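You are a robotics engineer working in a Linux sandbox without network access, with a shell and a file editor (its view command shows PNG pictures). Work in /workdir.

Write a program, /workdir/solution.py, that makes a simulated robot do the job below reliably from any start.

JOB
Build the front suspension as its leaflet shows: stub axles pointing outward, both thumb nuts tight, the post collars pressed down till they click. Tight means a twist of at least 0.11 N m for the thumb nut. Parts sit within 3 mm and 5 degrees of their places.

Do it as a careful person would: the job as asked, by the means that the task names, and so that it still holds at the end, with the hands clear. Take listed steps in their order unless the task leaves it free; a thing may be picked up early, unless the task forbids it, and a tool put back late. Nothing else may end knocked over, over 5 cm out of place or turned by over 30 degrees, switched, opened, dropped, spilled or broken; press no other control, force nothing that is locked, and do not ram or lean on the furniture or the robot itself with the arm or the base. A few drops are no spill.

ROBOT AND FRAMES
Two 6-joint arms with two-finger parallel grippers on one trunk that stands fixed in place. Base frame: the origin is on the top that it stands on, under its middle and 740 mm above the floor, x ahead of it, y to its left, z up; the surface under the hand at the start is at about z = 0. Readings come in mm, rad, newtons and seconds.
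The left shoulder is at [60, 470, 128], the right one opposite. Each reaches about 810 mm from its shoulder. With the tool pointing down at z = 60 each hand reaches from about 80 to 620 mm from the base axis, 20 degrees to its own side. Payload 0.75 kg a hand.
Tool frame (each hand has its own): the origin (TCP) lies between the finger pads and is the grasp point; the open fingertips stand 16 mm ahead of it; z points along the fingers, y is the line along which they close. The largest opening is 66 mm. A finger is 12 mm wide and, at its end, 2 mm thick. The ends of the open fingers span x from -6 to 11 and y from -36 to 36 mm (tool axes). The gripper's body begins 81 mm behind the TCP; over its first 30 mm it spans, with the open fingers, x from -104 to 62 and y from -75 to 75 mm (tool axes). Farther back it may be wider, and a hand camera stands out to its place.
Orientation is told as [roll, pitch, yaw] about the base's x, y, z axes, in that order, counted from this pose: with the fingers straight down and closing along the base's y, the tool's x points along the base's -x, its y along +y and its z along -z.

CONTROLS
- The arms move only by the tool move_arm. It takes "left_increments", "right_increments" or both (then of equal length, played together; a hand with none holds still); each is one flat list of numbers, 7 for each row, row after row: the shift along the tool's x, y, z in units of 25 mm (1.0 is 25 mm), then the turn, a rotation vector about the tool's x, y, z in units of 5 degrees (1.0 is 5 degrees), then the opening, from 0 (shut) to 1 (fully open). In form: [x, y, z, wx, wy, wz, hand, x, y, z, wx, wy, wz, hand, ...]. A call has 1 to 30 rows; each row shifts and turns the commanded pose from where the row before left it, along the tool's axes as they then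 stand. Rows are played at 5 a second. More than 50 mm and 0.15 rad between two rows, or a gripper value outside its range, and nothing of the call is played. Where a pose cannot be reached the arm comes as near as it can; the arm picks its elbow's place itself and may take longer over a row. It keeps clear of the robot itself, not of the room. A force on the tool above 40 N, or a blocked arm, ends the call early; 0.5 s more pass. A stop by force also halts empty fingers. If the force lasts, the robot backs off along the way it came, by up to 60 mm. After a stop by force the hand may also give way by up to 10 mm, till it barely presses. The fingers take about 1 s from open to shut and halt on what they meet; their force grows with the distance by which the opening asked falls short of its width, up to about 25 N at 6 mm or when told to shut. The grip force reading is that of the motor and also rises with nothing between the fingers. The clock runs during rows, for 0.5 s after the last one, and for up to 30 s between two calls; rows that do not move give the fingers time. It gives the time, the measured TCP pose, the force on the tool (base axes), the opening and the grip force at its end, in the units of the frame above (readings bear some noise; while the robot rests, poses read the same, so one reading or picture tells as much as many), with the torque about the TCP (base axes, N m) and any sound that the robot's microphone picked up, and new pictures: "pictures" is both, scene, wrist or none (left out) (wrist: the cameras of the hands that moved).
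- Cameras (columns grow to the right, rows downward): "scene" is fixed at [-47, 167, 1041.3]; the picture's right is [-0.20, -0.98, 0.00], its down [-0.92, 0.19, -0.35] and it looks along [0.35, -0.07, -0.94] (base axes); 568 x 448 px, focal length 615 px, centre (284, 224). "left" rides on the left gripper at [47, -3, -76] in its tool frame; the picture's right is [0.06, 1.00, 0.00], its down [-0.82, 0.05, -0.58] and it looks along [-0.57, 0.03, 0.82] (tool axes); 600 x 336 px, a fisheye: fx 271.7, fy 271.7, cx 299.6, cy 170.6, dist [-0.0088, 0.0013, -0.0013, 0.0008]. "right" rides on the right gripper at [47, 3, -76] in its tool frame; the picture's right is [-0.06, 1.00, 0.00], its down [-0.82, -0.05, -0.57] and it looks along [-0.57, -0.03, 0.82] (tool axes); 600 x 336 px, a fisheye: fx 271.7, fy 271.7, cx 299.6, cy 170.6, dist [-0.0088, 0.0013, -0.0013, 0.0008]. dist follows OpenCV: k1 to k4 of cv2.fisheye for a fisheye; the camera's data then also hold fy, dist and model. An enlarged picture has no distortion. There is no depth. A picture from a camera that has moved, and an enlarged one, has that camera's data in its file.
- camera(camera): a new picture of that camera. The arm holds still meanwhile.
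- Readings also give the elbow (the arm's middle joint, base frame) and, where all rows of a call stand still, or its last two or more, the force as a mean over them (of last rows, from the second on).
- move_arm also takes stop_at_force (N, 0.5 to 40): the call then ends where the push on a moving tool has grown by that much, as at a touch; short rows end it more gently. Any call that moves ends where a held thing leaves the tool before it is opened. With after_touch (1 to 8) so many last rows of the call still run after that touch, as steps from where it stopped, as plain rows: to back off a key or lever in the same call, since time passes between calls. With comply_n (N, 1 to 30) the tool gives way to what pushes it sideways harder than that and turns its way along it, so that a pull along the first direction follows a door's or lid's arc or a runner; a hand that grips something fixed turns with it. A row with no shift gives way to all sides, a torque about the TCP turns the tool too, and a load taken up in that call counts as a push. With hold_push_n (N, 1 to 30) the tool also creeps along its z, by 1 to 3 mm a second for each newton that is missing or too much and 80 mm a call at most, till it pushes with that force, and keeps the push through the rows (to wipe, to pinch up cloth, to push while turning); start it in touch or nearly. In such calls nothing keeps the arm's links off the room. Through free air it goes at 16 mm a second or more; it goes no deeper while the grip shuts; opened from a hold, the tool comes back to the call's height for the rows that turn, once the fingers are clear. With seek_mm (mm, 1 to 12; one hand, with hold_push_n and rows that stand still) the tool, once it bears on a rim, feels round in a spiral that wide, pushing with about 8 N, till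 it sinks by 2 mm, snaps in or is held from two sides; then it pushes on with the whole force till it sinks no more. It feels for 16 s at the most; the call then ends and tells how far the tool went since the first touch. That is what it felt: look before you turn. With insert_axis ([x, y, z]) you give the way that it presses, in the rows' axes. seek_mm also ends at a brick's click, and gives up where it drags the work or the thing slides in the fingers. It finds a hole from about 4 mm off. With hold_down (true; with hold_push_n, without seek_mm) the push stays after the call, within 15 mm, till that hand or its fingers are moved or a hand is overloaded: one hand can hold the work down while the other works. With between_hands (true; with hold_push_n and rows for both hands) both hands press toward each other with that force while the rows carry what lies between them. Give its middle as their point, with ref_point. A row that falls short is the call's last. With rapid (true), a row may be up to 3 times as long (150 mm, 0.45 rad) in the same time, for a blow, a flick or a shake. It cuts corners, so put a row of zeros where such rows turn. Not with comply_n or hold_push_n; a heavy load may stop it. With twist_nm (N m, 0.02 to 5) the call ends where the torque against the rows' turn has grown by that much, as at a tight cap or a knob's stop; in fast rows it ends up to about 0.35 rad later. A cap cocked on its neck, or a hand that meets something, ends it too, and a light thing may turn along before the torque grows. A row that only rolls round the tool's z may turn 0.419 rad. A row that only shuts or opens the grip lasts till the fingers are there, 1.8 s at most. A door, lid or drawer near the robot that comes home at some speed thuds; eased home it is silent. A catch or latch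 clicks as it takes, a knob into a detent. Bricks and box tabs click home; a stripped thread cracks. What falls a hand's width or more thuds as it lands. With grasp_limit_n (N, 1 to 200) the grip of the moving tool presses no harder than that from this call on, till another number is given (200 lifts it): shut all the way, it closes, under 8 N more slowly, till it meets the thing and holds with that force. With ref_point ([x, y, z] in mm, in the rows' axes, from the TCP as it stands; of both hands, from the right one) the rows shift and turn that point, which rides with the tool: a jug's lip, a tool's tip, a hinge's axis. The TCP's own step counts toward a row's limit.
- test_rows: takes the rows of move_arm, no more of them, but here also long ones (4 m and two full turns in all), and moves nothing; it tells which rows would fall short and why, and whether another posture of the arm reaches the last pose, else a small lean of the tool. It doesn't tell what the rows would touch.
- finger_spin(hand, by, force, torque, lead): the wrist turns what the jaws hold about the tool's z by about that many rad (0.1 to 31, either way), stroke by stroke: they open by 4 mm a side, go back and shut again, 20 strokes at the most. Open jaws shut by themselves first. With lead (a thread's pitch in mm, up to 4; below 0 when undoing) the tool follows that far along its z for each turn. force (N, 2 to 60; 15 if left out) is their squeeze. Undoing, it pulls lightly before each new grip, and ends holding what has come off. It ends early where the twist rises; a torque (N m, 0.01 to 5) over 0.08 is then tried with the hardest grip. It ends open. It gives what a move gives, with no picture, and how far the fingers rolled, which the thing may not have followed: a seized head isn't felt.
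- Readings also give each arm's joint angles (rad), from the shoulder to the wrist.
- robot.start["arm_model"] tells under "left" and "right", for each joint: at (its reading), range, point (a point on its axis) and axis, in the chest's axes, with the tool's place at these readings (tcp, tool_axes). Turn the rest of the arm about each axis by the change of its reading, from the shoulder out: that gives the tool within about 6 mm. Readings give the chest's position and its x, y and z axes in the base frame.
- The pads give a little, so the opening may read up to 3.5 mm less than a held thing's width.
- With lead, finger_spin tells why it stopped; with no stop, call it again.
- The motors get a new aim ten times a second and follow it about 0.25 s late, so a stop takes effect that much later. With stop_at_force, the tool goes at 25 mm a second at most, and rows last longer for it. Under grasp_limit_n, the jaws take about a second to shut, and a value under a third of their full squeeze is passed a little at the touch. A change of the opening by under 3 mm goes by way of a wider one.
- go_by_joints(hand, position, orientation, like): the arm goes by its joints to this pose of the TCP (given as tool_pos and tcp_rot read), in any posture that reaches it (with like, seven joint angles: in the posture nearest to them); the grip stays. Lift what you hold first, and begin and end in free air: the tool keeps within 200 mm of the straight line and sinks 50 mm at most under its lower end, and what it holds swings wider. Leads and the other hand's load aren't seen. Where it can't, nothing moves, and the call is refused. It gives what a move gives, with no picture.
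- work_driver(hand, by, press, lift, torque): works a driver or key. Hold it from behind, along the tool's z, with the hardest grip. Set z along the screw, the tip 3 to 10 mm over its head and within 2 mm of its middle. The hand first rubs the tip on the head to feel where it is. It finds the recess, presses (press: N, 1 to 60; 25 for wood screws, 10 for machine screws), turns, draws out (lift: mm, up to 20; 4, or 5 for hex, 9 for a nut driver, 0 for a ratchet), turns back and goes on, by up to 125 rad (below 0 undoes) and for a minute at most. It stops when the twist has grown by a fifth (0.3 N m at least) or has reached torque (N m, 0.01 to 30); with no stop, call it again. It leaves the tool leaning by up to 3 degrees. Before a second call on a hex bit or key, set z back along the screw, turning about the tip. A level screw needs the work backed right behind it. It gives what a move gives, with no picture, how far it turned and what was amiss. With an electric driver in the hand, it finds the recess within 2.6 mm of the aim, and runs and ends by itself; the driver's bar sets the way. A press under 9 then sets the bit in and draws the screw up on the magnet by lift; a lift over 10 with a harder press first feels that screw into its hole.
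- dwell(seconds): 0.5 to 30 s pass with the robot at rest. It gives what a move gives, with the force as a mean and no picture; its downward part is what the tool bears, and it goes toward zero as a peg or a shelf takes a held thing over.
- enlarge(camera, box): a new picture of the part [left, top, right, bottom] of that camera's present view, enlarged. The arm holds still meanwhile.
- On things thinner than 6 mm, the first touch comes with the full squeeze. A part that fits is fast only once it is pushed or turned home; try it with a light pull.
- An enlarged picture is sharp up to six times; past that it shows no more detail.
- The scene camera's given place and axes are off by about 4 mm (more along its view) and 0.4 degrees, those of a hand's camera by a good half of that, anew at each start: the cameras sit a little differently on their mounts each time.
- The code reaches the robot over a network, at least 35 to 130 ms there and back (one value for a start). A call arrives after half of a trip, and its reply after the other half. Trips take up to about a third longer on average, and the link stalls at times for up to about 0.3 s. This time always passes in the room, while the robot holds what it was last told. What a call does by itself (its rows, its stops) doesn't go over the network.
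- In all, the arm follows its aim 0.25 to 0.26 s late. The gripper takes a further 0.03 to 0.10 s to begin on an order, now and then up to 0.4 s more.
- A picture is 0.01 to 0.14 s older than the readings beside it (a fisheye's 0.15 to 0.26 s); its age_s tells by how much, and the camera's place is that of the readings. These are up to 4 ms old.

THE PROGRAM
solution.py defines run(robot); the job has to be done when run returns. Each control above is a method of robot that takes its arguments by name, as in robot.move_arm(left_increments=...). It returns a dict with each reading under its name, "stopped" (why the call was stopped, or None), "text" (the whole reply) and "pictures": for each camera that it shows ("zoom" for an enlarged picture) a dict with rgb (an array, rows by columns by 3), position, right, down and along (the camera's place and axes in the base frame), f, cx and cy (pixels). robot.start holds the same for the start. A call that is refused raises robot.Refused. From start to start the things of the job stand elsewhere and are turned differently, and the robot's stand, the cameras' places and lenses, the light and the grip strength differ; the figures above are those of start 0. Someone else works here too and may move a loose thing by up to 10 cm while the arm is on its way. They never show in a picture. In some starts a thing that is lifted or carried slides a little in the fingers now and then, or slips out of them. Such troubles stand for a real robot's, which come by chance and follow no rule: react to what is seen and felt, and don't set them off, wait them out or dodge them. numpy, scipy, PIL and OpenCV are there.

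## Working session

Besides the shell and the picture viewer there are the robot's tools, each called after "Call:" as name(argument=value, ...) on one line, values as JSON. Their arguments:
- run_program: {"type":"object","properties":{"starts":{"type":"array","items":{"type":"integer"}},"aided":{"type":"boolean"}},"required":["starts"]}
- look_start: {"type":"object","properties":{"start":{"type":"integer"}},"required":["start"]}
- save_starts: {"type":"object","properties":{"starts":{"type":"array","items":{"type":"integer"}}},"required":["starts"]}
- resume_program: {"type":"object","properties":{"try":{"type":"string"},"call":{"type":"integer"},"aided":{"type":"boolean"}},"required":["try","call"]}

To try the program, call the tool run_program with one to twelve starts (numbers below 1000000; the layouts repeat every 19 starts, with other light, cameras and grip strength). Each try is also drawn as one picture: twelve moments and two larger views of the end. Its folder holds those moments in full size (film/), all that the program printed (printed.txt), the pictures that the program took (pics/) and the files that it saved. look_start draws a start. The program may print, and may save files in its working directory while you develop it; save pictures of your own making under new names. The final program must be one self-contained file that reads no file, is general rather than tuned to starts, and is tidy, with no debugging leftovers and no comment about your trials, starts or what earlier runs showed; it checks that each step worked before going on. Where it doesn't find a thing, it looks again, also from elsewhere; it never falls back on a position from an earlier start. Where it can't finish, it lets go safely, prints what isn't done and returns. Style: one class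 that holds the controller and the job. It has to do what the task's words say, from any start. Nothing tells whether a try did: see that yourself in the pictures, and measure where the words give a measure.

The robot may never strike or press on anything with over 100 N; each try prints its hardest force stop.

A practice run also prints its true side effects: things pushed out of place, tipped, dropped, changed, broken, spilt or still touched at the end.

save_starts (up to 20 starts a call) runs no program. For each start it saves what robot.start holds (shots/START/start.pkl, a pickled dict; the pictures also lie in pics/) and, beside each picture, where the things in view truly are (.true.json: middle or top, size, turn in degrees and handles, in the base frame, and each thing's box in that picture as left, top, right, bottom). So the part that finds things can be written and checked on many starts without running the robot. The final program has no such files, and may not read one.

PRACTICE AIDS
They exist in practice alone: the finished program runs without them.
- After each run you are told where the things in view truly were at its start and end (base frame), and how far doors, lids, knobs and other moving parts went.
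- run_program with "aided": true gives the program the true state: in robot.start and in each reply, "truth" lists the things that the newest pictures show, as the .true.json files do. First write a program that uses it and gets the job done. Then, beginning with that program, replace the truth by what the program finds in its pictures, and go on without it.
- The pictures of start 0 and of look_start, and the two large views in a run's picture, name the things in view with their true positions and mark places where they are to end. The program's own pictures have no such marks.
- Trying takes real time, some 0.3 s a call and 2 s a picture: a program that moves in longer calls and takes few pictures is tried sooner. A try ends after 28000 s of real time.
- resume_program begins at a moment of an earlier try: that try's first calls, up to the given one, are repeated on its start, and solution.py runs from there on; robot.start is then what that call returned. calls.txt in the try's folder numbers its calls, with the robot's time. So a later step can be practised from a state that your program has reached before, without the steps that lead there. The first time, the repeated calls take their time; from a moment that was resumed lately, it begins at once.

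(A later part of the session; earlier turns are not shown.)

```bash
cd /workdir && ls && wc -l src/*.py dev/*.py *.py && cat mk.sh && cat src/a_geom.py src/b_shapes.py
```

```text
an11.py
an11b.py
an7.py
an7b.py
an7c.py
an9.py
det.py
det2.py
det3.py
det4.py
dev
findch.py
fit_c7.py
fitf.py
fitp.py
fitp2.py
grid.py
lib.py
mk.sh
models.py
old
pics
rect.py
runs
shots
solution.py
src
start0
tmp
   244 src/a_geom.py
   132 src/b_shapes.py
   181 src/c_view.py
   122 src/d_arm.py
   306 src/e_ctl.py
    82 src/f_find.py
    63 src/g_hold.py
    34 dev/base.py
    37 dev/hooks.py
    38 dev/kin.py
    41 dev/models.py
    33 dev/x_close.py
    14 dev/x_survey.py
    48 an11.py
    34 an11b.py
    17 an7.py
     8 an7b.py
    28 an7c.py
    11 an9.py
    30 det.py
     8 det2.py
    12 det3.py
    25 det4.py
    16 findch.py
    18 fit_c7.py
     8 fitf.py
    63 fitp.py
    21 fitp2.py
    14 grid.py
    21 lib.py
    84 models.py
    14 rect.py
   969 solution.py
  2776 total
#!/bin/bash
cd /workdir; cat src/*.py dev/hooks.py $(for n in "$@"; do echo dev/$n.py; done) > solution.py; python -m py_compile solution.py && rm -rf __pycache__
"""Builds the front suspension of the leaflet with two soft arms, guided by the hand cameras."""
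from itertools import product
from types import SimpleNamespace as Record

import cv2
import numpy as np
from scipy.spatial.transform import Rotation

X, Y, Z = np.eye(3)
DOWN = np.diag([-1.0, 1.0, -1.0])
norm = np.linalg.norm
rad = np.radians


# ---------------------------------------------------------------- poses (mm and rad, 4 x 4 matrices)

def turn(vector):
    return cv2.Rodrigues(np.asarray(vector, float))[0]


def turn_of(matrix):
    axis = np.array([matrix[2, 1] - matrix[1, 2], matrix[0, 2] - matrix[2, 0], matrix[1, 0] - matrix[0, 1]]) / 2
    sine, cosine = np.sqrt(axis @ axis), (matrix[0, 0] + matrix[1, 1] + matrix[2, 2] - 1) / 2
    if cosine < -0.9:
        return Rotation.from_matrix(matrix[:3, :3]).as_rotvec()
    return axis * np.arctan2(sine, cosine) / sine if sine > 1e-9 else axis


def pose(position=(0, 0, 0), rotation=None, yaw=0.0):
    out = np.eye(4)
    out[:3, :3] = turn(Z * yaw) if rotation is None else rotation
    out[:3, 3] = position
    return out


def inv(a):
    return pose(-a[:3, :3].T @ a[:3, 3], a[:3, :3].T)


def apply(a, points):
    return np.asarray(points, float) @ a[:3, :3].T + a[:3, 3]


def twist(six):
    return pose(six[:3], turn(six[3:]))


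def twist_of(a):
    return np.concatenate([a[:3, 3], turn_of(a)])


def shifted(a, by):
    return pose(a[:3, 3] + by, a[:3, :3])


def turned(a, by, about):
    """The pose turned by a rotation vector about a point, both in the outer frame."""
    rotation = turn(by)
    return pose(about - rotation @ about, rotation) @ a


def adjoint(a):
    """Carries a twist from the frame of the pose into the outer frame."""
    x, y, z = a[:3, 3]
    out = np.zeros((6, 6))
    out[:3, :3] = out[3:, 3:] = a[:3, :3]
    out[:3, 3:] = np.array([[0, -z, y], [z, 0, -x], [-y, x, 0]]) @ a[:3, :3]
    return out


def yaw_of(a):
    return np.arctan2(a[1, 0], a[0, 0])


def tilt_of(a):
    return np.arccos(np.clip(a[2, 2], -1, 1))


def upright(a, height=0.0):
    return pose((a[0, 3], a[1, 3], height), yaw=yaw_of(a))


def wrap(angle):
    return (angle + np.pi) % (2 * np.pi) - np.pi


def unit(v):
    return v / np.maximum(norm(v, axis=-1, keepdims=True), 1e-12)


def spread(*sigmas):
    """Information matrix of a pose from its six standard deviations (mm, then degrees)."""
    return np.diag(1 / np.r_[sigmas[:3], rad(sigmas[3:])] ** 2)


# ---------------------------------------------------------------- outlines, solids and shapes

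def circle(radius, x=0.0, y=0.0, count=24):
    a = np.arange(count) * 2 * np.pi / count
    return np.c_[x + radius * np.cos(a), y + radius * np.sin(a)]


def rounded(corners, radii, steps=4):
    """The counter-clockwise polygon with its corners rounded."""
    corners = np.asarray(corners, float)
    out = []
    for k, radius in enumerate(np.broadcast_to(radii, len(corners))):
        a, b = unit(corners[k] - corners[k - 1]), unit(corners[(k + 1) % len(corners)] - corners[k])
        if radius == 0:
            out.append(corners[k])
            continue
        bend = np.arccos(a @ b)
        middle = corners[k] + unit(b - a) * radius / np.cos(bend / 2)
        angles = np.arctan2(-a[0], a[1]) + np.linspace(0, bend, steps + 1)
        out += list(middle + radius * np.c_[np.cos(angles), np.sin(angles)])
    return np.array(out)


def box(x0, x1, y0, y1, radius=0.0):
    return rounded([(x0, y0), (x1, y0), (x1, y1), (x0, y1)], radius)


def strip(a, b, width):
    a, b = np.array(a, float), np.array(b, float)
    side = unit(b - a)[::-1] * [1, -1] * width / 2
    return np.array([a + side, b + side, b - side, a - side])


def inset(outline, by):
    after = unit(np.roll(outline, -1, 0) - outline)[:, ::-1] * [-1, 1]
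    before = np.roll(after, 1, 0)
    return outline + by * (after + before) / (1 + (after * before).sum(1))[:, None]


def loft(levels, holes=(), frame=None, gap=1.5, weight=1.0, blocks=True):
    """A convex solid through outlines at rising heights, with sample points on its edges."""
    rings = np.array([np.c_[outline, np.full(len(outline), z)] for outline, z in levels])
    along = np.roll(rings, -1, 1) - rings
    faces = unit(np.cross(along[:-1] + along[1:], rings[1:] - rings[:-1]))
    count = rings.shape[1]
    bands = np.concatenate([np.tile(-Z, (1, count, 1)), faces, np.tile(Z, (1, count, 1))])
    lines = [(rings, along, bands[:-1], bands[1:], gap * 0.6),
             (rings[:-1], rings[1:] - rings[:-1], np.roll(faces, 1, 1), faces, gap)]
    for x, y, radius, z in holes:
        ring = np.c_[circle(radius * 1.006, x, y), np.full(24, z)]
        run = np.roll(ring, -1, 0) - ring
        lines.append((ring, run, np.tile(Z, (24, 1)), unit(np.cross(Z, run)), 0.0))
    samples = []
    for *parts, step in lines:
        start, run, first, second = (p.reshape(-1, 3) for p in parts)
        length = norm(run, axis=1)
        pieces = np.maximum(1, np.round(length / (step or 9))).astype(int)
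        k = np.repeat(np.arange(len(start)), pieces)
        part = (np.concatenate([np.arange(n) for n in pieces]) + 0.5) / pieces[k]
        share = np.minimum(1, length[k] / pieces[k] / (step or 0.6))
        samples.append((start[k] + run[k] * part[:, None], unit(run[k]), first[k], second[k], share * weight))
    point, tangent, first, second, share = (np.concatenate(a) for a in zip(*samples))
    frame = np.eye(4) if frame is None else frame
    rotation = frame[:3, :3].T
    normals = np.r_[faces.reshape(-1, 3), [-Z, Z]] @ rotation
    anchors = apply(frame, np.r_[rings[:-1].reshape(-1, 3), rings[0, :1], rings[-1, :1]])
    corners = apply(frame, rings.reshape(-1, 3))
    return Record(point=apply(frame, point), tangent=tangent @ rotation, first=first @ rotation,
                  second=second @ rotation, weight=share, normals=normals, offsets=(normals * anchors).sum(1),
                  corners=corners, low=corners.min(0), high=corners.max(0), blocks=blocks)


def prism(outline, z0, z1, bevel=0.0, holes=(), **more):
    """An upright prism with bevelled rims; holes are (x, y, radius), with a chamfer at the top."""
    inner = inset(outline, bevel)
    levels = [(inner, z0), (outline, z0 + bevel), (outline, z1 - bevel), (inner, z1)] if bevel \
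        else [(outline, z0), (outline, z1)]
    return loft(levels, [(x, y, radius + out, z1 - 0.4 + out) for x, y, radius in holes for out in (0, 0.4)], **more)


def pin(x, y, radius, z0, z1, taper, rise, **more):
    return loft([(circle(radius, x, y), z0), (circle(radius, x, y), z1 - rise), (circle(radius - taper, x, y), z1)],
                **more)


def depth(solid, points):
    """Signed distance from the solid's nearest face plane: below zero inside."""
    return (points @ solid.normals.T - solid.offsets).max(1)


def shadowed(solid, points, eye, margin):
    """Which of the points the eye cannot see for this solid."""
    ray = eye - points
    ray[np.abs(ray) < 1e-9] = 1e-9
    a, b = (solid.low - margin - points) / ray, (solid.high + margin - points) / ray
    near = np.flatnonzero(np.maximum(np.minimum(a, b).max(1), 0) < np.maximum(a, b).min(1))
    out = np.zeros(len(points), bool)
    if len(near):
        rate = ray[near] @ solid.normals.T
        rate[np.abs(rate) < 1e-9] = 1e-9
        reach = (solid.offsets + margin - points[near] @ solid.normals.T) / rate
        out[near] = np.where(rate < 0, reach, 0).max(1).clip(0) < np.where(rate > 0, reach, 1).min(1)
    return out


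def union(solids, margin=0.25):
    """A rigid shape of solids, with those edge samples that lie on its surface."""
    owner = np.concatenate([np.full(len(s.point), k) for k, s in enumerate(solids)])
    points = np.concatenate([s.point for s in solids])
    keep = np.concatenate([s.weight for s in solids]) > 0
    blocking = [(k, s) for k, s in enumerate(solids) if s.blocks]
    for k, solid in blocking:
        keep &= (owner == k) | (depth(solid, points) > 0.08)
    shape = Record(blocking=blocking, owner=owner[keep], margin=margin,
                   corners=np.concatenate([s.corners for s in solids]))
    for name in ("point", "tangent", "first", "second", "weight"):
        setattr(shape, name, np.concatenate([getattr(s, name) for s in solids])[keep])
    shape.crease = (shape.first * shape.second).sum(1) < np.cos(rad(28))
    shape.middle = (shape.corners.min(0) + shape.corners.max(0)) / 2
    shape.radius = norm(shape.corners - shape.middle, axis=1).max()
    rim = shape.crease & (shape.second[:, 2] > 0.99) | (shape.first[:, 2] > 0.99) & shape.crease
    shape.top = shape.point[rim] + np.cross(Z, shape.tangent[rim]) * np.where(shape.first[rim, 2:] > 0.99, -1.2, 1.2)
    shape.cloud = points[np.unique(np.round(points / 3), axis=0, return_index=True)[1]]
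    return shape


def hidden_by(shape, place, points):
    """Which of the points a shape at this place hides from an eye at the origin."""
    back = inv(place)
    local = apply(back, points)
    return np.any([shadowed(solid, local, back[:3, 3], shape.margin) for _, solid in shape.blocking], axis=0)


def distance(shape, place, points):
    local = apply(inv(place), points)
    return np.min([depth(solid, local) for _, solid in shape.blocking], axis=0)


def edges_of(shape, eye):
    """The indices of the edge samples that an eye sees, and which of them lie on a contour."""
    ray = eye - shape.point
    first, second = (ray * shape.first).sum(1) > 0, (ray * shape.second).sum(1) > 0
    seen = np.flatnonzero((first ^ second) | (first & shape.crease))
    if len(shape.blocking) > 1:
        points, owner = shape.point[seen], shape.owner[seen]
        seen = seen[~np.any([shadowed(s, points, eye, 0.02) & (owner != k) for k, s in shape.blocking], axis=0)]
    return seen, (first ^ second)[seen]


# ---------------------------------------------------------------- the hand, the chassis and the parts

OPEN = 66.0
TIPS = np.array([2.5, 0.0, 16.0])


def finger_shape(side):
    def level(z, x0, x1, y0, y1):
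        return box(x0, x1, *sorted((side * y0, side * y1))), z
    return union([loft([level(-44, -22, 26, 5, 25), level(16, -3.5, 8.5, 0, 1.5)], gap=3),
                  loft([level(-81, -22, 26, 5, 25), level(-44, -22, 36, 5, 25)], gap=6)], margin=0.7)


FINGERS = {side: finger_shape(side) for side in (1, -1)}
PALM = union([prism(box(-32, 34, -77, 77), -115, -79, gap=25), prism(box(30, 64, -14, 14), -100, -62, gap=25),
              prism(box(-155, 40, -48, 48), -215, -103, gap=25)])


def fingers_at(tool, width):
    return [(shape, tool @ pose(Y * side * width / 2)) for side, shape in FINGERS.items()]


def chassis_shape():
    solids = [prism(box(-69.6, 50, -61.7, 61.7, 3.6), 0, 4.9),
              prism(box(-66, 36, -32, 32), 4.9, 20.5, weight=0),
              prism(rounded([(-38, -39.8), (40, -39.8), (40, 39.8), (-38, 39.8)], [0, 3.7, 3.7, 0]), 20.5, 23),
              prism(rounded([(-79.4, -44.2), (-55.9, -55.7), (-35.7, -39.8), (-35.7, 39.8), (-55.9, 55.7),
                             (-79.4, 44.2)], [4.6, 4.6, 0, 0, 4.6, 4.6]), 20.5, 23)]
    for side in (1, -1):
        solids += [pin(-16, 24 * side, 2.47, 22, 79.2, 0.7, 1.0), pin(16, 24 * side, 2.45, 22, 93.1, 0.7, 1.0),
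                   pin(-62, 30 * side, 3.29, 22, 77.9, 0.55, 0.8)]
        for x in (-62.5, 43.6):
            solids += [prism(circle(3.0, x, 55.1 * side), 5.0, 5.1, blocks=False, weight=0.4),
                       prism(circle(1.1, x, 55.1 * side, 12), 6.2, 6.3, blocks=False, weight=0.6)]
    return union(solids)


CHASSIS = chassis_shape()
TRUNK = union([prism(circle(52, count=12), -10, 25), prism(circle(42, count=12), 0, 140),
               prism(circle(22, count=12), 0, 900)])
FOOT_RADIUS = 95
FOOT = union([prism(circle(FOOT_RADIUS + 8, count=12), -5, 22), prism(circle(60, count=12), 0, 150)])
LEAFLET = union([loft([(box(125, 340, -220, 245), 0), (box(320, 340, -220, 245), 215)], gap=50)])


def bar_shape(length, width, radius, span, bore):
    return union([prism(box(-length / 2, length / 2, -width / 2, width / 2, radius), 0, 8, 0.4,
                        [(x, 0, bore) for x in (-span / 2, span / 2)])])


def wishbone_shape(height, kingpin):
    solids = [prism(box(-23, 23, -7, 7, 2), 0, height, 0.4, [(-16, 0, 2.85), (16, 0, 2.85)]),
              prism(box(-8, 8, 51, 65, 3.7), 0, 8, 0.4, [] if kingpin else [(0, 58, 2.5)])]
    solids += [prism(strip((18.85 * side, 3), (3.3 * side, 54), 7.3), 0, 7.9) for side in (1, -1)]
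    return union(solids + [pin(0, 58, 2, 7, 45, 0.6, 1)] * kingpin)


def steering_shape(side):
    axle = pose((0, 0, 6.9), turn(-side * np.pi / 2 * X))
    return union([prism(box(-7, 7, -7, 7, 1.9), 0, 14, 0.4, gap=1), prism(circle(3.6), 13, 16.8, 0.4, [(0, 0, 2.3)], gap=1),
                  prism(circle(4.9), 6, 9, frame=axle, gap=1), prism(circle(2.5), 7, 26, 0.3, frame=axle, gap=1),
                  prism(rounded(strip((3, 0.77 * side), (30, -6 * side), 8), [0, 1.5, 1.5, 0]), 0, 5, 0.4, gap=1),
                  loft([(circle(2.55 * np.cos(a), 26, -5 * side, 12), 9.6 + 2.55 * np.sin(a))
                        for a in rad(np.arange(-75, 76, 25))], weight=0.4)])


def ring_shape(radius, bore, z0, z1, bevel=0.0):
    return union([prism(circle(radius, count=36), z0, z1, bevel, [(0, 0, bore)], gap=1)])


def foam_shape():
    outline = rounded([(-24.1, 33.8), (-24.1, -33.8), (-4.4, -62), (18.2, -64.3), (18.2, 64.3), (-4.4, 62)],
                      [21.6, 21.6, 17.5, 7.4, 7.4, 17.5])
    return union([prism(outline, 0, 21.8, 0.5, [(0, -30, 3.7), (0, 30, 3.7)], gap=2.5)])


def kind(name, shape, likeness, grasps, tint=(0, 0), shade=(-9, 9), clarity=0.5):
    """A kind of part that looks the same after a turn by likeness (degrees; 0 if it is round).

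    Each grasp gives the direction in which the fingers close, the width, and the fingertips' x and height.
    Tint and shade are its colour against the table; clarity is the least share of its edges that a picture shows.
    """
    middle, radius = cv2.minEnclosingCircle(shape.corners[:, :2].astype(np.float32))
    return Record(name=name, shape=shape, likeness=likeness, grasps=grasps, tint=np.array(tint), shade=shade,
                  clarity=clarity, middle=np.r_[middle, 0], radius=radius, height=shape.corners[:, 2].max())


RISER = kind("riser block", bar_shape(46, 14, 1.8, 32, 2.9), 180, [(90, 14, 0, 1.5), (0, 46, 0, 1.5)], (0.2, -0.7))
LOWER = kind("lower wishbone", wishbone_shape(35, True), 360, [(90, 14, 0, 21), (0, 46, 0, 21)], shade=(-9, -0.1),
             clarity=0.45)
STEERING = {side: kind(f"{name} steering block", steering_shape(side), 360, [(0, 14, 0, 6.5)], (0.75, -0.33),
                       clarity=0.38) for side, name in ((1, "left"), (-1, "right"))}
SPRING = kind("kingpin spring", ring_shape(6, 4.3, 0, 11), 0, [(90, 12, 0, 2.5)], clarity=0.33)
UPPER = kind("upper wishbone", wishbone_shape(8, False), 360, [(90, 14, 0, 1.5), (0, 46, 0, 1.5)], shade=(-0.25, 9),
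             clarity=0.45)
BRACE = kind("cross brace", bar_shape(66, 16, 5.3, 48, 2.9), 180, [(90, 16, 0, 1.5)], (-0.55, 0.6))
NUT = kind("thumb nut", ring_shape(8, 2.85, 1, 9.8), 0, [(90, 15, 0, 2.5)], (1.1, -0.05), clarity=0.3)
FOAM = kind("foam bumper", foam_shape(), 360, [(0, 42, -3, 12)], clarity=0.45)
PLATE = kind("bumper plate", bar_shape(84, 20, 7, 60, 3.75), 180, [(90, 20, 0, 1.5)], (0.12, -1.3))
COLLAR = kind("post collar", ring_shape(7.5, 3.75, 0, 10, 0.5), 0, [(90, 14, 0, 2)], (-0.08, -0.85))
KINDS = [RISER, LOWER, *STEERING.values(), SPRING, UPPER, BRACE, NUT, FOAM, PLATE, COLLAR]


def step_of(kind, position, yaw, entry, base=None):
    """A part's seat, on the chassis or on an earlier step's part, and how high above it the pins end."""
    return Record(kind=kind, seat=pose(position, yaw=rad(yaw)), entry=entry, base=base, part=None)


def leaflet_steps():
    sides = (1, -1)
    steps = [step_of(RISER, (0, 24 * side, 23), 0, 70) for side in sides]
    lowers = {side: step_of(LOWER, (0, 24 * side, 31), 90 - 90 * side, 62) for side in sides}
    steps += lowers.values()
    steps += [step_of(STEERING[side], (0, 58, 8), 90 - 90 * side, 37, lowers[side]) for side in sides]
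    steps += [step_of(SPRING, (0, 58, 22), 0, 23, lowers[side]) for side in sides]
    steps += [step_of(UPPER, (0, 0, 35), 0, 27, lowers[side]) for side in sides]
    steps += [step_of(BRACE, (16, 0, 74), 90, 19)] + [step_of(NUT, (16, 24 * side, 82), 0, 11) for side in sides]
    steps += [step_of(FOAM, (-62, 0, 23), 0, 55), step_of(PLATE, (-62, 0, 45), 90, 33)]
    return steps + [step_of(COLLAR, (-62, 30 * side, 53), 0, 25) for side in sides]


def turns_of(kind, gap):
    """The turns about the vertical that leave a part as it looks; for a round one, every gap degrees."""
    return [pose(yaw=yaw) for yaw in rad(np.arange(0, 360, kind.likeness or gap))]


def looks_like(kind, tint):
    strength = norm(tint[:2])
    coloured = strength > 0.22 and unit(tint[:2]) @ unit(kind.tint) > 0.92 if kind.tint.any() else strength < 0.22
    return coloured and kind.shade[0] < tint[2] < kind.shade[1]
```

```bash
cd /workdir && cat src/c_view.py src/d_arm.py
```

```text
# ---------------------------------------------------------------- finding shapes in pictures

def view_of(picture):
    """An enlarged picture with its colour gradients."""
    smooth = cv2.GaussianBlur(picture["rgb"].astype(np.float32), (0, 0), 0.8)
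    level = np.sqrt((cv2.blur(smooth.mean(2), (5, 5)) + 25) / 125)[..., None]
    dx = cv2.Sobel(smooth, cv2.CV_32F, 1, 0, scale=1 / 8) / level
    dy = cv2.Sobel(smooth, cv2.CV_32F, 0, 1, scale=1 / 8) / level
    return Record(smooth=smooth, dx=dx, dy=dy, grain=max(0.35, float(np.median(np.sqrt((dx ** 2).mean(2))))),
                  f=picture["f"], centre=np.array([picture["cx"], picture["cy"]]) - 0.5,
                  size=np.array(smooth.shape[1::-1]), maps={})


def project(view, points):
    return view.f * points[..., :2] / np.maximum(points[..., 2:], 1e-3) + view.centre


def rays(view, pixels):
    pixels = np.asarray(pixels, float)
    return np.concatenate([(pixels - view.centre) / view.f, np.ones(pixels.shape[:-1] + (1,))], -1)


def visible(view, points, others=(), margin=3):
    """Which of the points (camera frame) lie in the picture with none of the other shapes before them."""
    pixels = project(view, points)
    keep = ((pixels > margin) & (pixels < view.size - 1 - margin)).all(-1) & (points[:, 2] > 10)
    for shape, place in others:
        index = np.flatnonzero(keep)
        keep[index[hidden_by(shape, place, points[index])]] = False
    return keep


def trace(view, shape, place, others=(), margin=3):
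    """The visible edge samples: indices, pixels, normals in the picture, weights."""
    seen, contour = edges_of(shape, inv(place)[:3, 3])
    points = apply(place, shape.point[seen])
    keep = visible(view, points, others, margin)
    seen, contour, points = seen[keep], contour[keep], points[keep]
    pixels = project(view, points)
    step = project(view, points + 0.1 * shape.tangent[seen] @ place[:3, :3].T) - pixels
    length = np.minimum(1, norm(step, axis=1) * points[:, 2] / view.f * 12)
    return seen, pixels, unit(step)[:, ::-1] * [1, -1], shape.weight[seen] * length * np.where(contour, 1, 0.7)


def peaks(view, pixels, normals, reach):
    """Offsets and strengths of the clearest edges that cross each normal."""
    steps = np.arange(-reach - 1, reach + 2)
    along = normals[:, ::-1] * [1, -1]
    gx = gy = 0
    for side in (-1.5, 0, 1.5):
        grid = ((pixels + side * along)[:, None] + steps[:, None] * normals[:, None]).astype(np.float32)
        gx = gx + cv2.remap(view.dx, grid, None, cv2.INTER_LINEAR) / 3
        gy = gy + cv2.remap(view.dy, grid, None, cv2.INTER_LINEAR) / 3
    nx, ny = normals.astype(np.float32).T[..., None, None]
    across, askew = (np.sqrt(np.einsum("ijk,ijk->ij", g, g) / 3) for g in (gx * nx + gy * ny, gx * ny - gy * nx))
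    before, here, after = across[:, :-2], across[:, 1:-1], across[:, 2:]
    floor = cv2.morphologyEx(across, cv2.MORPH_OPEN, np.ones((1, 11)))
    strength = np.where((here >= before) & (here > after), here - (1.2 * askew + floor)[:, 1:-1], 0).clip(0)
    offset = steps[1:-1] + 0.5 * (before - after) / np.minimum(before - 2 * here + after, -1e-6)
    best = np.argsort(-strength, 1)[:, :5]
    strength = np.take_along_axis(strength, best, 1) ** 2
    return np.take_along_axis(offset, best, 1), strength / (strength + (2.5 * view.grain) ** 2)


def slopes(view, shape, place, seen, normals):
    """How far each sample moves along its normal for a twist of the shape in its own frame."""
    points = apply(place, shape.point[seen])
    rate = np.c_[normals, -(normals * points[:, :2]).sum(1) / points[:, 2]] * view.f / points[:, 2:]
    rate = rate @ place[:3, :3]
    return np.c_[rate, np.cross(shape.point[seen], rate)]


def refine(view, shape, place, prior, others=(), reaches=(10, 5, 4), anchor=None):
    """Draws the shape on to the picture's edges while the prior holds it near the anchor.

    Gives its place in the camera's frame, the information on it, the share of its edges found and their amount.
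    """
    anchor = place if anchor is None else anchor
    for reach in reaches:
        seen, pixels, normals, weight = trace(view, shape, place, others)
        if len(seen) < 12:
            return Record(place=anchor, information=prior, quality=0.0, count=0.0)
        offset, strength = peaks(view, pixels, normals, reach)
        slope = slopes(view, shape, place, seen, normals)
        away, step = twist_of(inv(anchor) @ place), np.zeros(6)
        for sigma in np.geomspace(reach / 2.2, max(0.8, reach / 5), 6):
            miss = offset - (slope @ step)[:, None]
            belief = strength * np.exp(-0.5 * (miss / sigma) ** 2)
            total = belief.sum(1)
            trust = weight * total / (total + 0.25) / (2.5 * sigma) ** 2
            information = prior + slope.T @ (slope * trust[:, None])
            pull = slope.T @ (trust * (belief * miss).sum(1) / (total + 1e-9))
            step += np.linalg.solve(information, pull - prior @ (away + step))
        place = place @ twist(step)
    return Record(place=place, information=information, quality=float(weight @ belief.max(1) / weight.sum()),
                  count=weight.sum())


def sharp_edges(view):
    """How clearly each pixel lies on a sharp edge (0 to 1), and twice the direction of that edge's normal."""
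    if "sharp" not in view.maps:
        xx, yy, xy = (cv2.GaussianBlur((a * b).mean(2), (0, 0), 1.0)
                      for a, b in ((view.dx, view.dx), (view.dy, view.dy), (view.dx, view.dy)))
        strength = np.sqrt(np.sqrt((xx - yy) ** 2 + 4 * xy ** 2))
        strength = cv2.morphologyEx(strength, cv2.MORPH_TOPHAT, np.ones((9, 9))) ** 2
        view.maps["sharp"] = strength / (strength + (2.5 * view.grain) ** 2), np.arctan2(2 * xy, xx - yy)
    return view.maps["sharp"]


def edge_maps(view, shrink, pad):
    """Coarse maps of how near a sharp edge of each of twelve directions is."""
    if (shrink, pad) not in view.maps:
        strength, direction = sharp_edges(view)
        maps = []
        for k in range(12):
            layer = strength * np.exp(6 * (np.cos(direction - k * np.pi / 6) - 1)).astype(np.float32)
            layer = cv2.dilate(layer, np.ones((shrink, shrink)), anchor=(0, 0))[::shrink, ::shrink]
            maps.append(np.pad(cv2.GaussianBlur(layer, (0, 0), 0.7), pad, constant_values=0.15))
        view.maps[shrink, pad] = np.array(maps)
    return view.maps[shrink, pad]


def slide(view, shape, place, others=(), reach=40, shrink=3):
    """Shifts the shape across the line of sight to where its edges match best; gives the score and the place."""
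    _, pixels, normals, weight = trace(view, shape, place, others, margin=-reach // 2)
    if len(pixels) < 12:
        return 0.0, place
    total = np.cumsum(weight)
    pick = np.searchsorted(total, (np.arange(160) + 0.5) / 160 * total[-1])
    span = int(np.ceil(reach / shrink))
    pad = 32 * (span // 16 + 1) + 2
    layer = np.round(np.arctan2(normals[pick, 1], normals[pick, 0]) * 12 / np.pi).astype(int) % 12
    column, row = (np.floor((pixels[pick] + 0.5) / shrink).astype(int) + pad - span).T
    windows = np.lib.stride_tricks.sliding_window_view(edge_maps(view, shrink, pad), (2 * span + 1,) * 2, (1, 2))
    score = windows[layer, row, column].mean(0)
    down, right = np.unravel_index(score.argmax(), score.shape)
    shift = np.array([right - span, down - span, 0]) * shrink / view.f * apply(place, shape.middle)[2]
    return float(score.max()), shifted(place, shift)


def grounded(camera, place, height=0.0):
    """The place (camera frame) moved along the line of sight till it is at this height."""
    eye, spot = camera[:3, 3], apply(camera, place[:3, 3])
    return shifted(place, place[:3, 3] * (height - spot[2]) / (spot[2] - eye[2]))


def hunt(view, camera, shape, guesses, prior, reach, tries=2):
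    """The best fit of a shape that stands near one of the guesses (base frame); reach is in mm."""
    back = inv(camera)
    scale = view.f / apply(back, guesses[0][:3, 3])[2]
    shrink = int(np.clip(np.round(scale * shape.radius / 25), 2, 8))
    found = sorted((slide(view, shape, back @ guess, view.fingers, int(reach * scale), shrink) for guess in guesses),
                   key=lambda item: -item[0])
    reaches = [size for size in (24, 16, 10, 7) if size < 3.3 * shrink] + [5, 4]
    return max((refine(view, shape, grounded(camera, place, guesses[0][2, 3]), prior, view.fingers, reaches)
                for _, place in found[:tries]), key=lambda fit: fit.quality)


def patches(view, camera, others):
    """The groups of sharp edges on the free table, each as its points (base frame)."""
    step = 3
    grid = np.stack(np.meshgrid(*(np.arange(1, size, step) for size in view.size)), -1)
    lines = rays(view, grid.reshape(-1, 2))
    points = lines * ((4 - camera[2, 3]) / np.minimum(lines @ camera[2, :3], -0.1))[:, None]
    free = cv2.erode(visible(view, points, others, 0).reshape(grid.shape[:2]).astype(np.uint8), np.ones((3, 3)))
    sharp = (cv2.dilate(sharp_edges(view)[0], np.ones((step, step)))[1::step, 1::step] > 0.55) * free
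    labels = cv2.connectedComponents(cv2.dilate(sharp, np.ones((3, 3))))[1] * sharp
    counts = np.bincount(labels.ravel())
    return [apply(camera, points[labels.ravel() == k]) for k in range(1, len(counts)) if counts[k] > 10]


def tint_of(view, shape, place):
    """Logarithms of the red and blue to green, and of the brightness, of a shape's top against the table round it."""
    def colour(points):
        pixels = project(view, apply(place, points)).astype(np.float32)[None]
        return np.log(np.median(cv2.remap(view.smooth, pixels, None, cv2.INTER_LINEAR,
                                          borderMode=cv2.BORDER_REPLICATE)[0], 0) + 8)
    red, green, blue = colour(shape.top) - colour(np.c_[circle(shape.radius + 9, *shape.middle[:2]), np.zeros(24)])
    return np.array([red - green, blue - green, (red + green + blue) / 3])


# ---------------------------------------------------------------- an arm's geometry

JOINTS = [0, 1, 3, 4, 5, 6]
STRETCHED = rad(26)
ERROR_SIGMA = np.r_[rad([0.9, 0.2, 0.15, 2.5, 2.5, 2.5]), [2.0] * 3, rad([0.18] * 3), [2.2] * 3, rad([0.25] * 2)]
ERRORS = len(ERROR_SIGMA)
UNKNOWN_SIGMA = np.r_[ERROR_SIGMA, ERROR_SIGMA, 100, 100, 1]


def tool_pose(reply, side):
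    return pose(reply[side + "_tool_pos"], Rotation.from_euler("xyz", reply[side + "_tcp_rot"]).as_matrix() @ DOWN)


def arm_of(start, side):
    """An arm as its model tells it. Its error holds joint offsets and shifts of the camera and the foot."""
    model, picture = start["arm_model"][side], start["pictures"][side]
    chest = np.array(start["chest position"])
    home = pose(chest + model["tcp"], Rotation.from_matrix(np.array(model["tool_axes"]).T).as_matrix())
    axes = Rotation.from_matrix(np.array([picture[name] for name in ("right", "down", "along")]).T).as_matrix()
    zero = np.array(model["at"])[JOINTS]
    limits = np.array(model["range"])[JOINTS] + [0.04, -0.04]
    limits[2, 0] = STRETCHED
    return Record(side=side, zero=zero, home=home, limits=limits, axes=unit(np.array(model["axis"])[JOINTS]),
                  points=np.array(model["point"])[JOINTS] + chest, error=np.zeros(ERRORS),
                  mount=inv(tool_pose(start, side)) @ pose(picture["position"], axes),
                  lens=(picture["f"], np.array([picture["cx"], picture["cy"]]), picture["rgb"].shape[1::-1]),
                  q=zero.copy(), command=zero.copy(), aim=home, opening=1.0, width=OPEN, held=None, grip=None,
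                  band=np.array([[-3, -8, -16, -5, -2, -4], [3, 28, 0, 2, 9, 4]]) / 1000)


def chain(arm, q):
    """The tool's pose, and each joint's axis and a point on it."""
    rotation, shift = np.eye(3), np.zeros(3)
    axes, points = np.empty((6, 3)), np.empty((6, 3))
    for k in range(6):
        axes[k], points[k] = rotation @ arm.axes[k], rotation @ arm.points[k] + shift
        rotation = rotation @ turn(arm.axes[k] * (q[k] - arm.zero[k]))
        shift = points[k] - rotation @ arm.points[k]
    return pose(shift, rotation) @ arm.home, axes, points


def rates(axes, points, at):
    """The shift of a point and the turn for a unit step of each joint."""
    lever = at - points
    return np.vstack([(axes[:, [1, 2, 0]] * lever[:, [2, 0, 1]] - axes[:, [2, 0, 1]] * lever[:, [1, 2, 0]]).T, axes.T])


def miss_of(goal, now):
    return np.concatenate([goal[:3, 3] - now[:3, 3], turn_of(goal[:3, :3] @ now[:3, :3].T)])


def solve(arm, goal, q):
    """The joint angles near q at which the model gives this pose; None if there are none."""
    for _ in range(25):
        tool, axes, points = chain(arm, q)
        step = np.linalg.solve(rates(axes, points, tool[:3, 3]), miss_of(goal, tool))
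        q = q + step * min(1.0, 0.5 / (np.abs(step).max() + 1e-12))
        if np.abs(step).max() < 1e-4:
            return q
    return None


def true_foot(arm):
    return shifted(turned(np.eye(4), np.r_[arm.error[15:], 0], arm.points[1]), arm.error[12:15])


def true_tool(arm, q):
    return true_foot(arm) @ chain(arm, q + arm.error[:6])[0]


def true_mount(arm):
    return arm.mount @ twist(arm.error[6:12])


def reach(arm, goal, near=None, strict=True):
    """The joint readings at which the tool truly has this pose; None where it is out of reach."""
    goal = inv(true_foot(arm)) @ goal
    wrist = goal[:3, 3] - 200 * goal[:3, 2] - arm.points[1]
    if strict and (norm(wrist) > 604 or norm(wrist[:2]) < 130):
        return None
    if near is None:
        sense = np.sign(arm.axes[0, 2])
        waist, elbow = sense * np.arctan2(wrist[1], wrist[0]), 2 * np.arccos(norm(wrist) / 606) + 0.2
        shoulder = np.arctan2(norm(wrist[:2]), wrist[2]) - elbow / 2 - 0.1
        roll = wrap(waist - sense * (yaw_of(goal) + np.pi))
        near = np.array([waist, shoulder, elbow, 0, np.pi - shoulder - elbow, roll])
    q = solve(arm, goal, near)
    if q is None:
        return None if strict else near
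    q = wrap(q - arm.error[:6])
    inside = ((q > arm.limits[:, 0]) & (q < arm.limits[:, 1])).all() and q[4] > 0.25
    return q if not strict or inside and elbow_room(q) > 0 else None


def elbow_room(q):
    """How far the upper arm's back stays within the side of the arm's foot, where a wall may stand."""
    back = 20 * np.cos(q[1]) - 320 * np.sin(q[1])
    return FOOT_RADIUS - 3 - back * np.sin(q[0]) - 45 * abs(np.cos(q[0]))


def camera_rates(arm, q):
    """The camera's true pose, and its twist in the base frame for a unit of each of the arm's errors."""
    tool, axes, points = chain(arm, q + arm.error[:6])
    camera = true_foot(arm) @ tool @ true_mount(arm)
    joints = adjoint(true_foot(arm)) @ rates(axes, points, np.zeros(3))
    return camera, np.hstack([joints, adjoint(camera), adjoint(pose(arm.points[1]))[:, :5]])


def hand_pose(position, yaw, pitch=0.0, roll=0.0):
    """A tool pointing down, turned about the vertical, then about its own y and x."""
    return pose(position, turn(Z * yaw) @ DOWN @ turn(Y * pitch) @ turn(X * roll))


def holds_of(kind, lean):
    """The ways to hold a part with the tool leaning by so many degrees about the line along which it closes."""
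    for rank, (across, width, x, tips) in enumerate(kind.grasps):
        for flip, pitch in product((0, 180)[:1 + (kind.likeness == 360)], rad(sorted({lean, -lean}))):
            tool = hand_pose((0, 0, 0), rad(across - 90 + flip), pitch)
            tool = shifted(tool, np.array([x, 0, tips + 6 * abs(np.sin(pitch))]) - apply(tool, TIPS))
            yield Record(kind=kind, tool=tool, width=width, cost=2 * rank, clear=min(kind.height, 36) - tips + 4)
```

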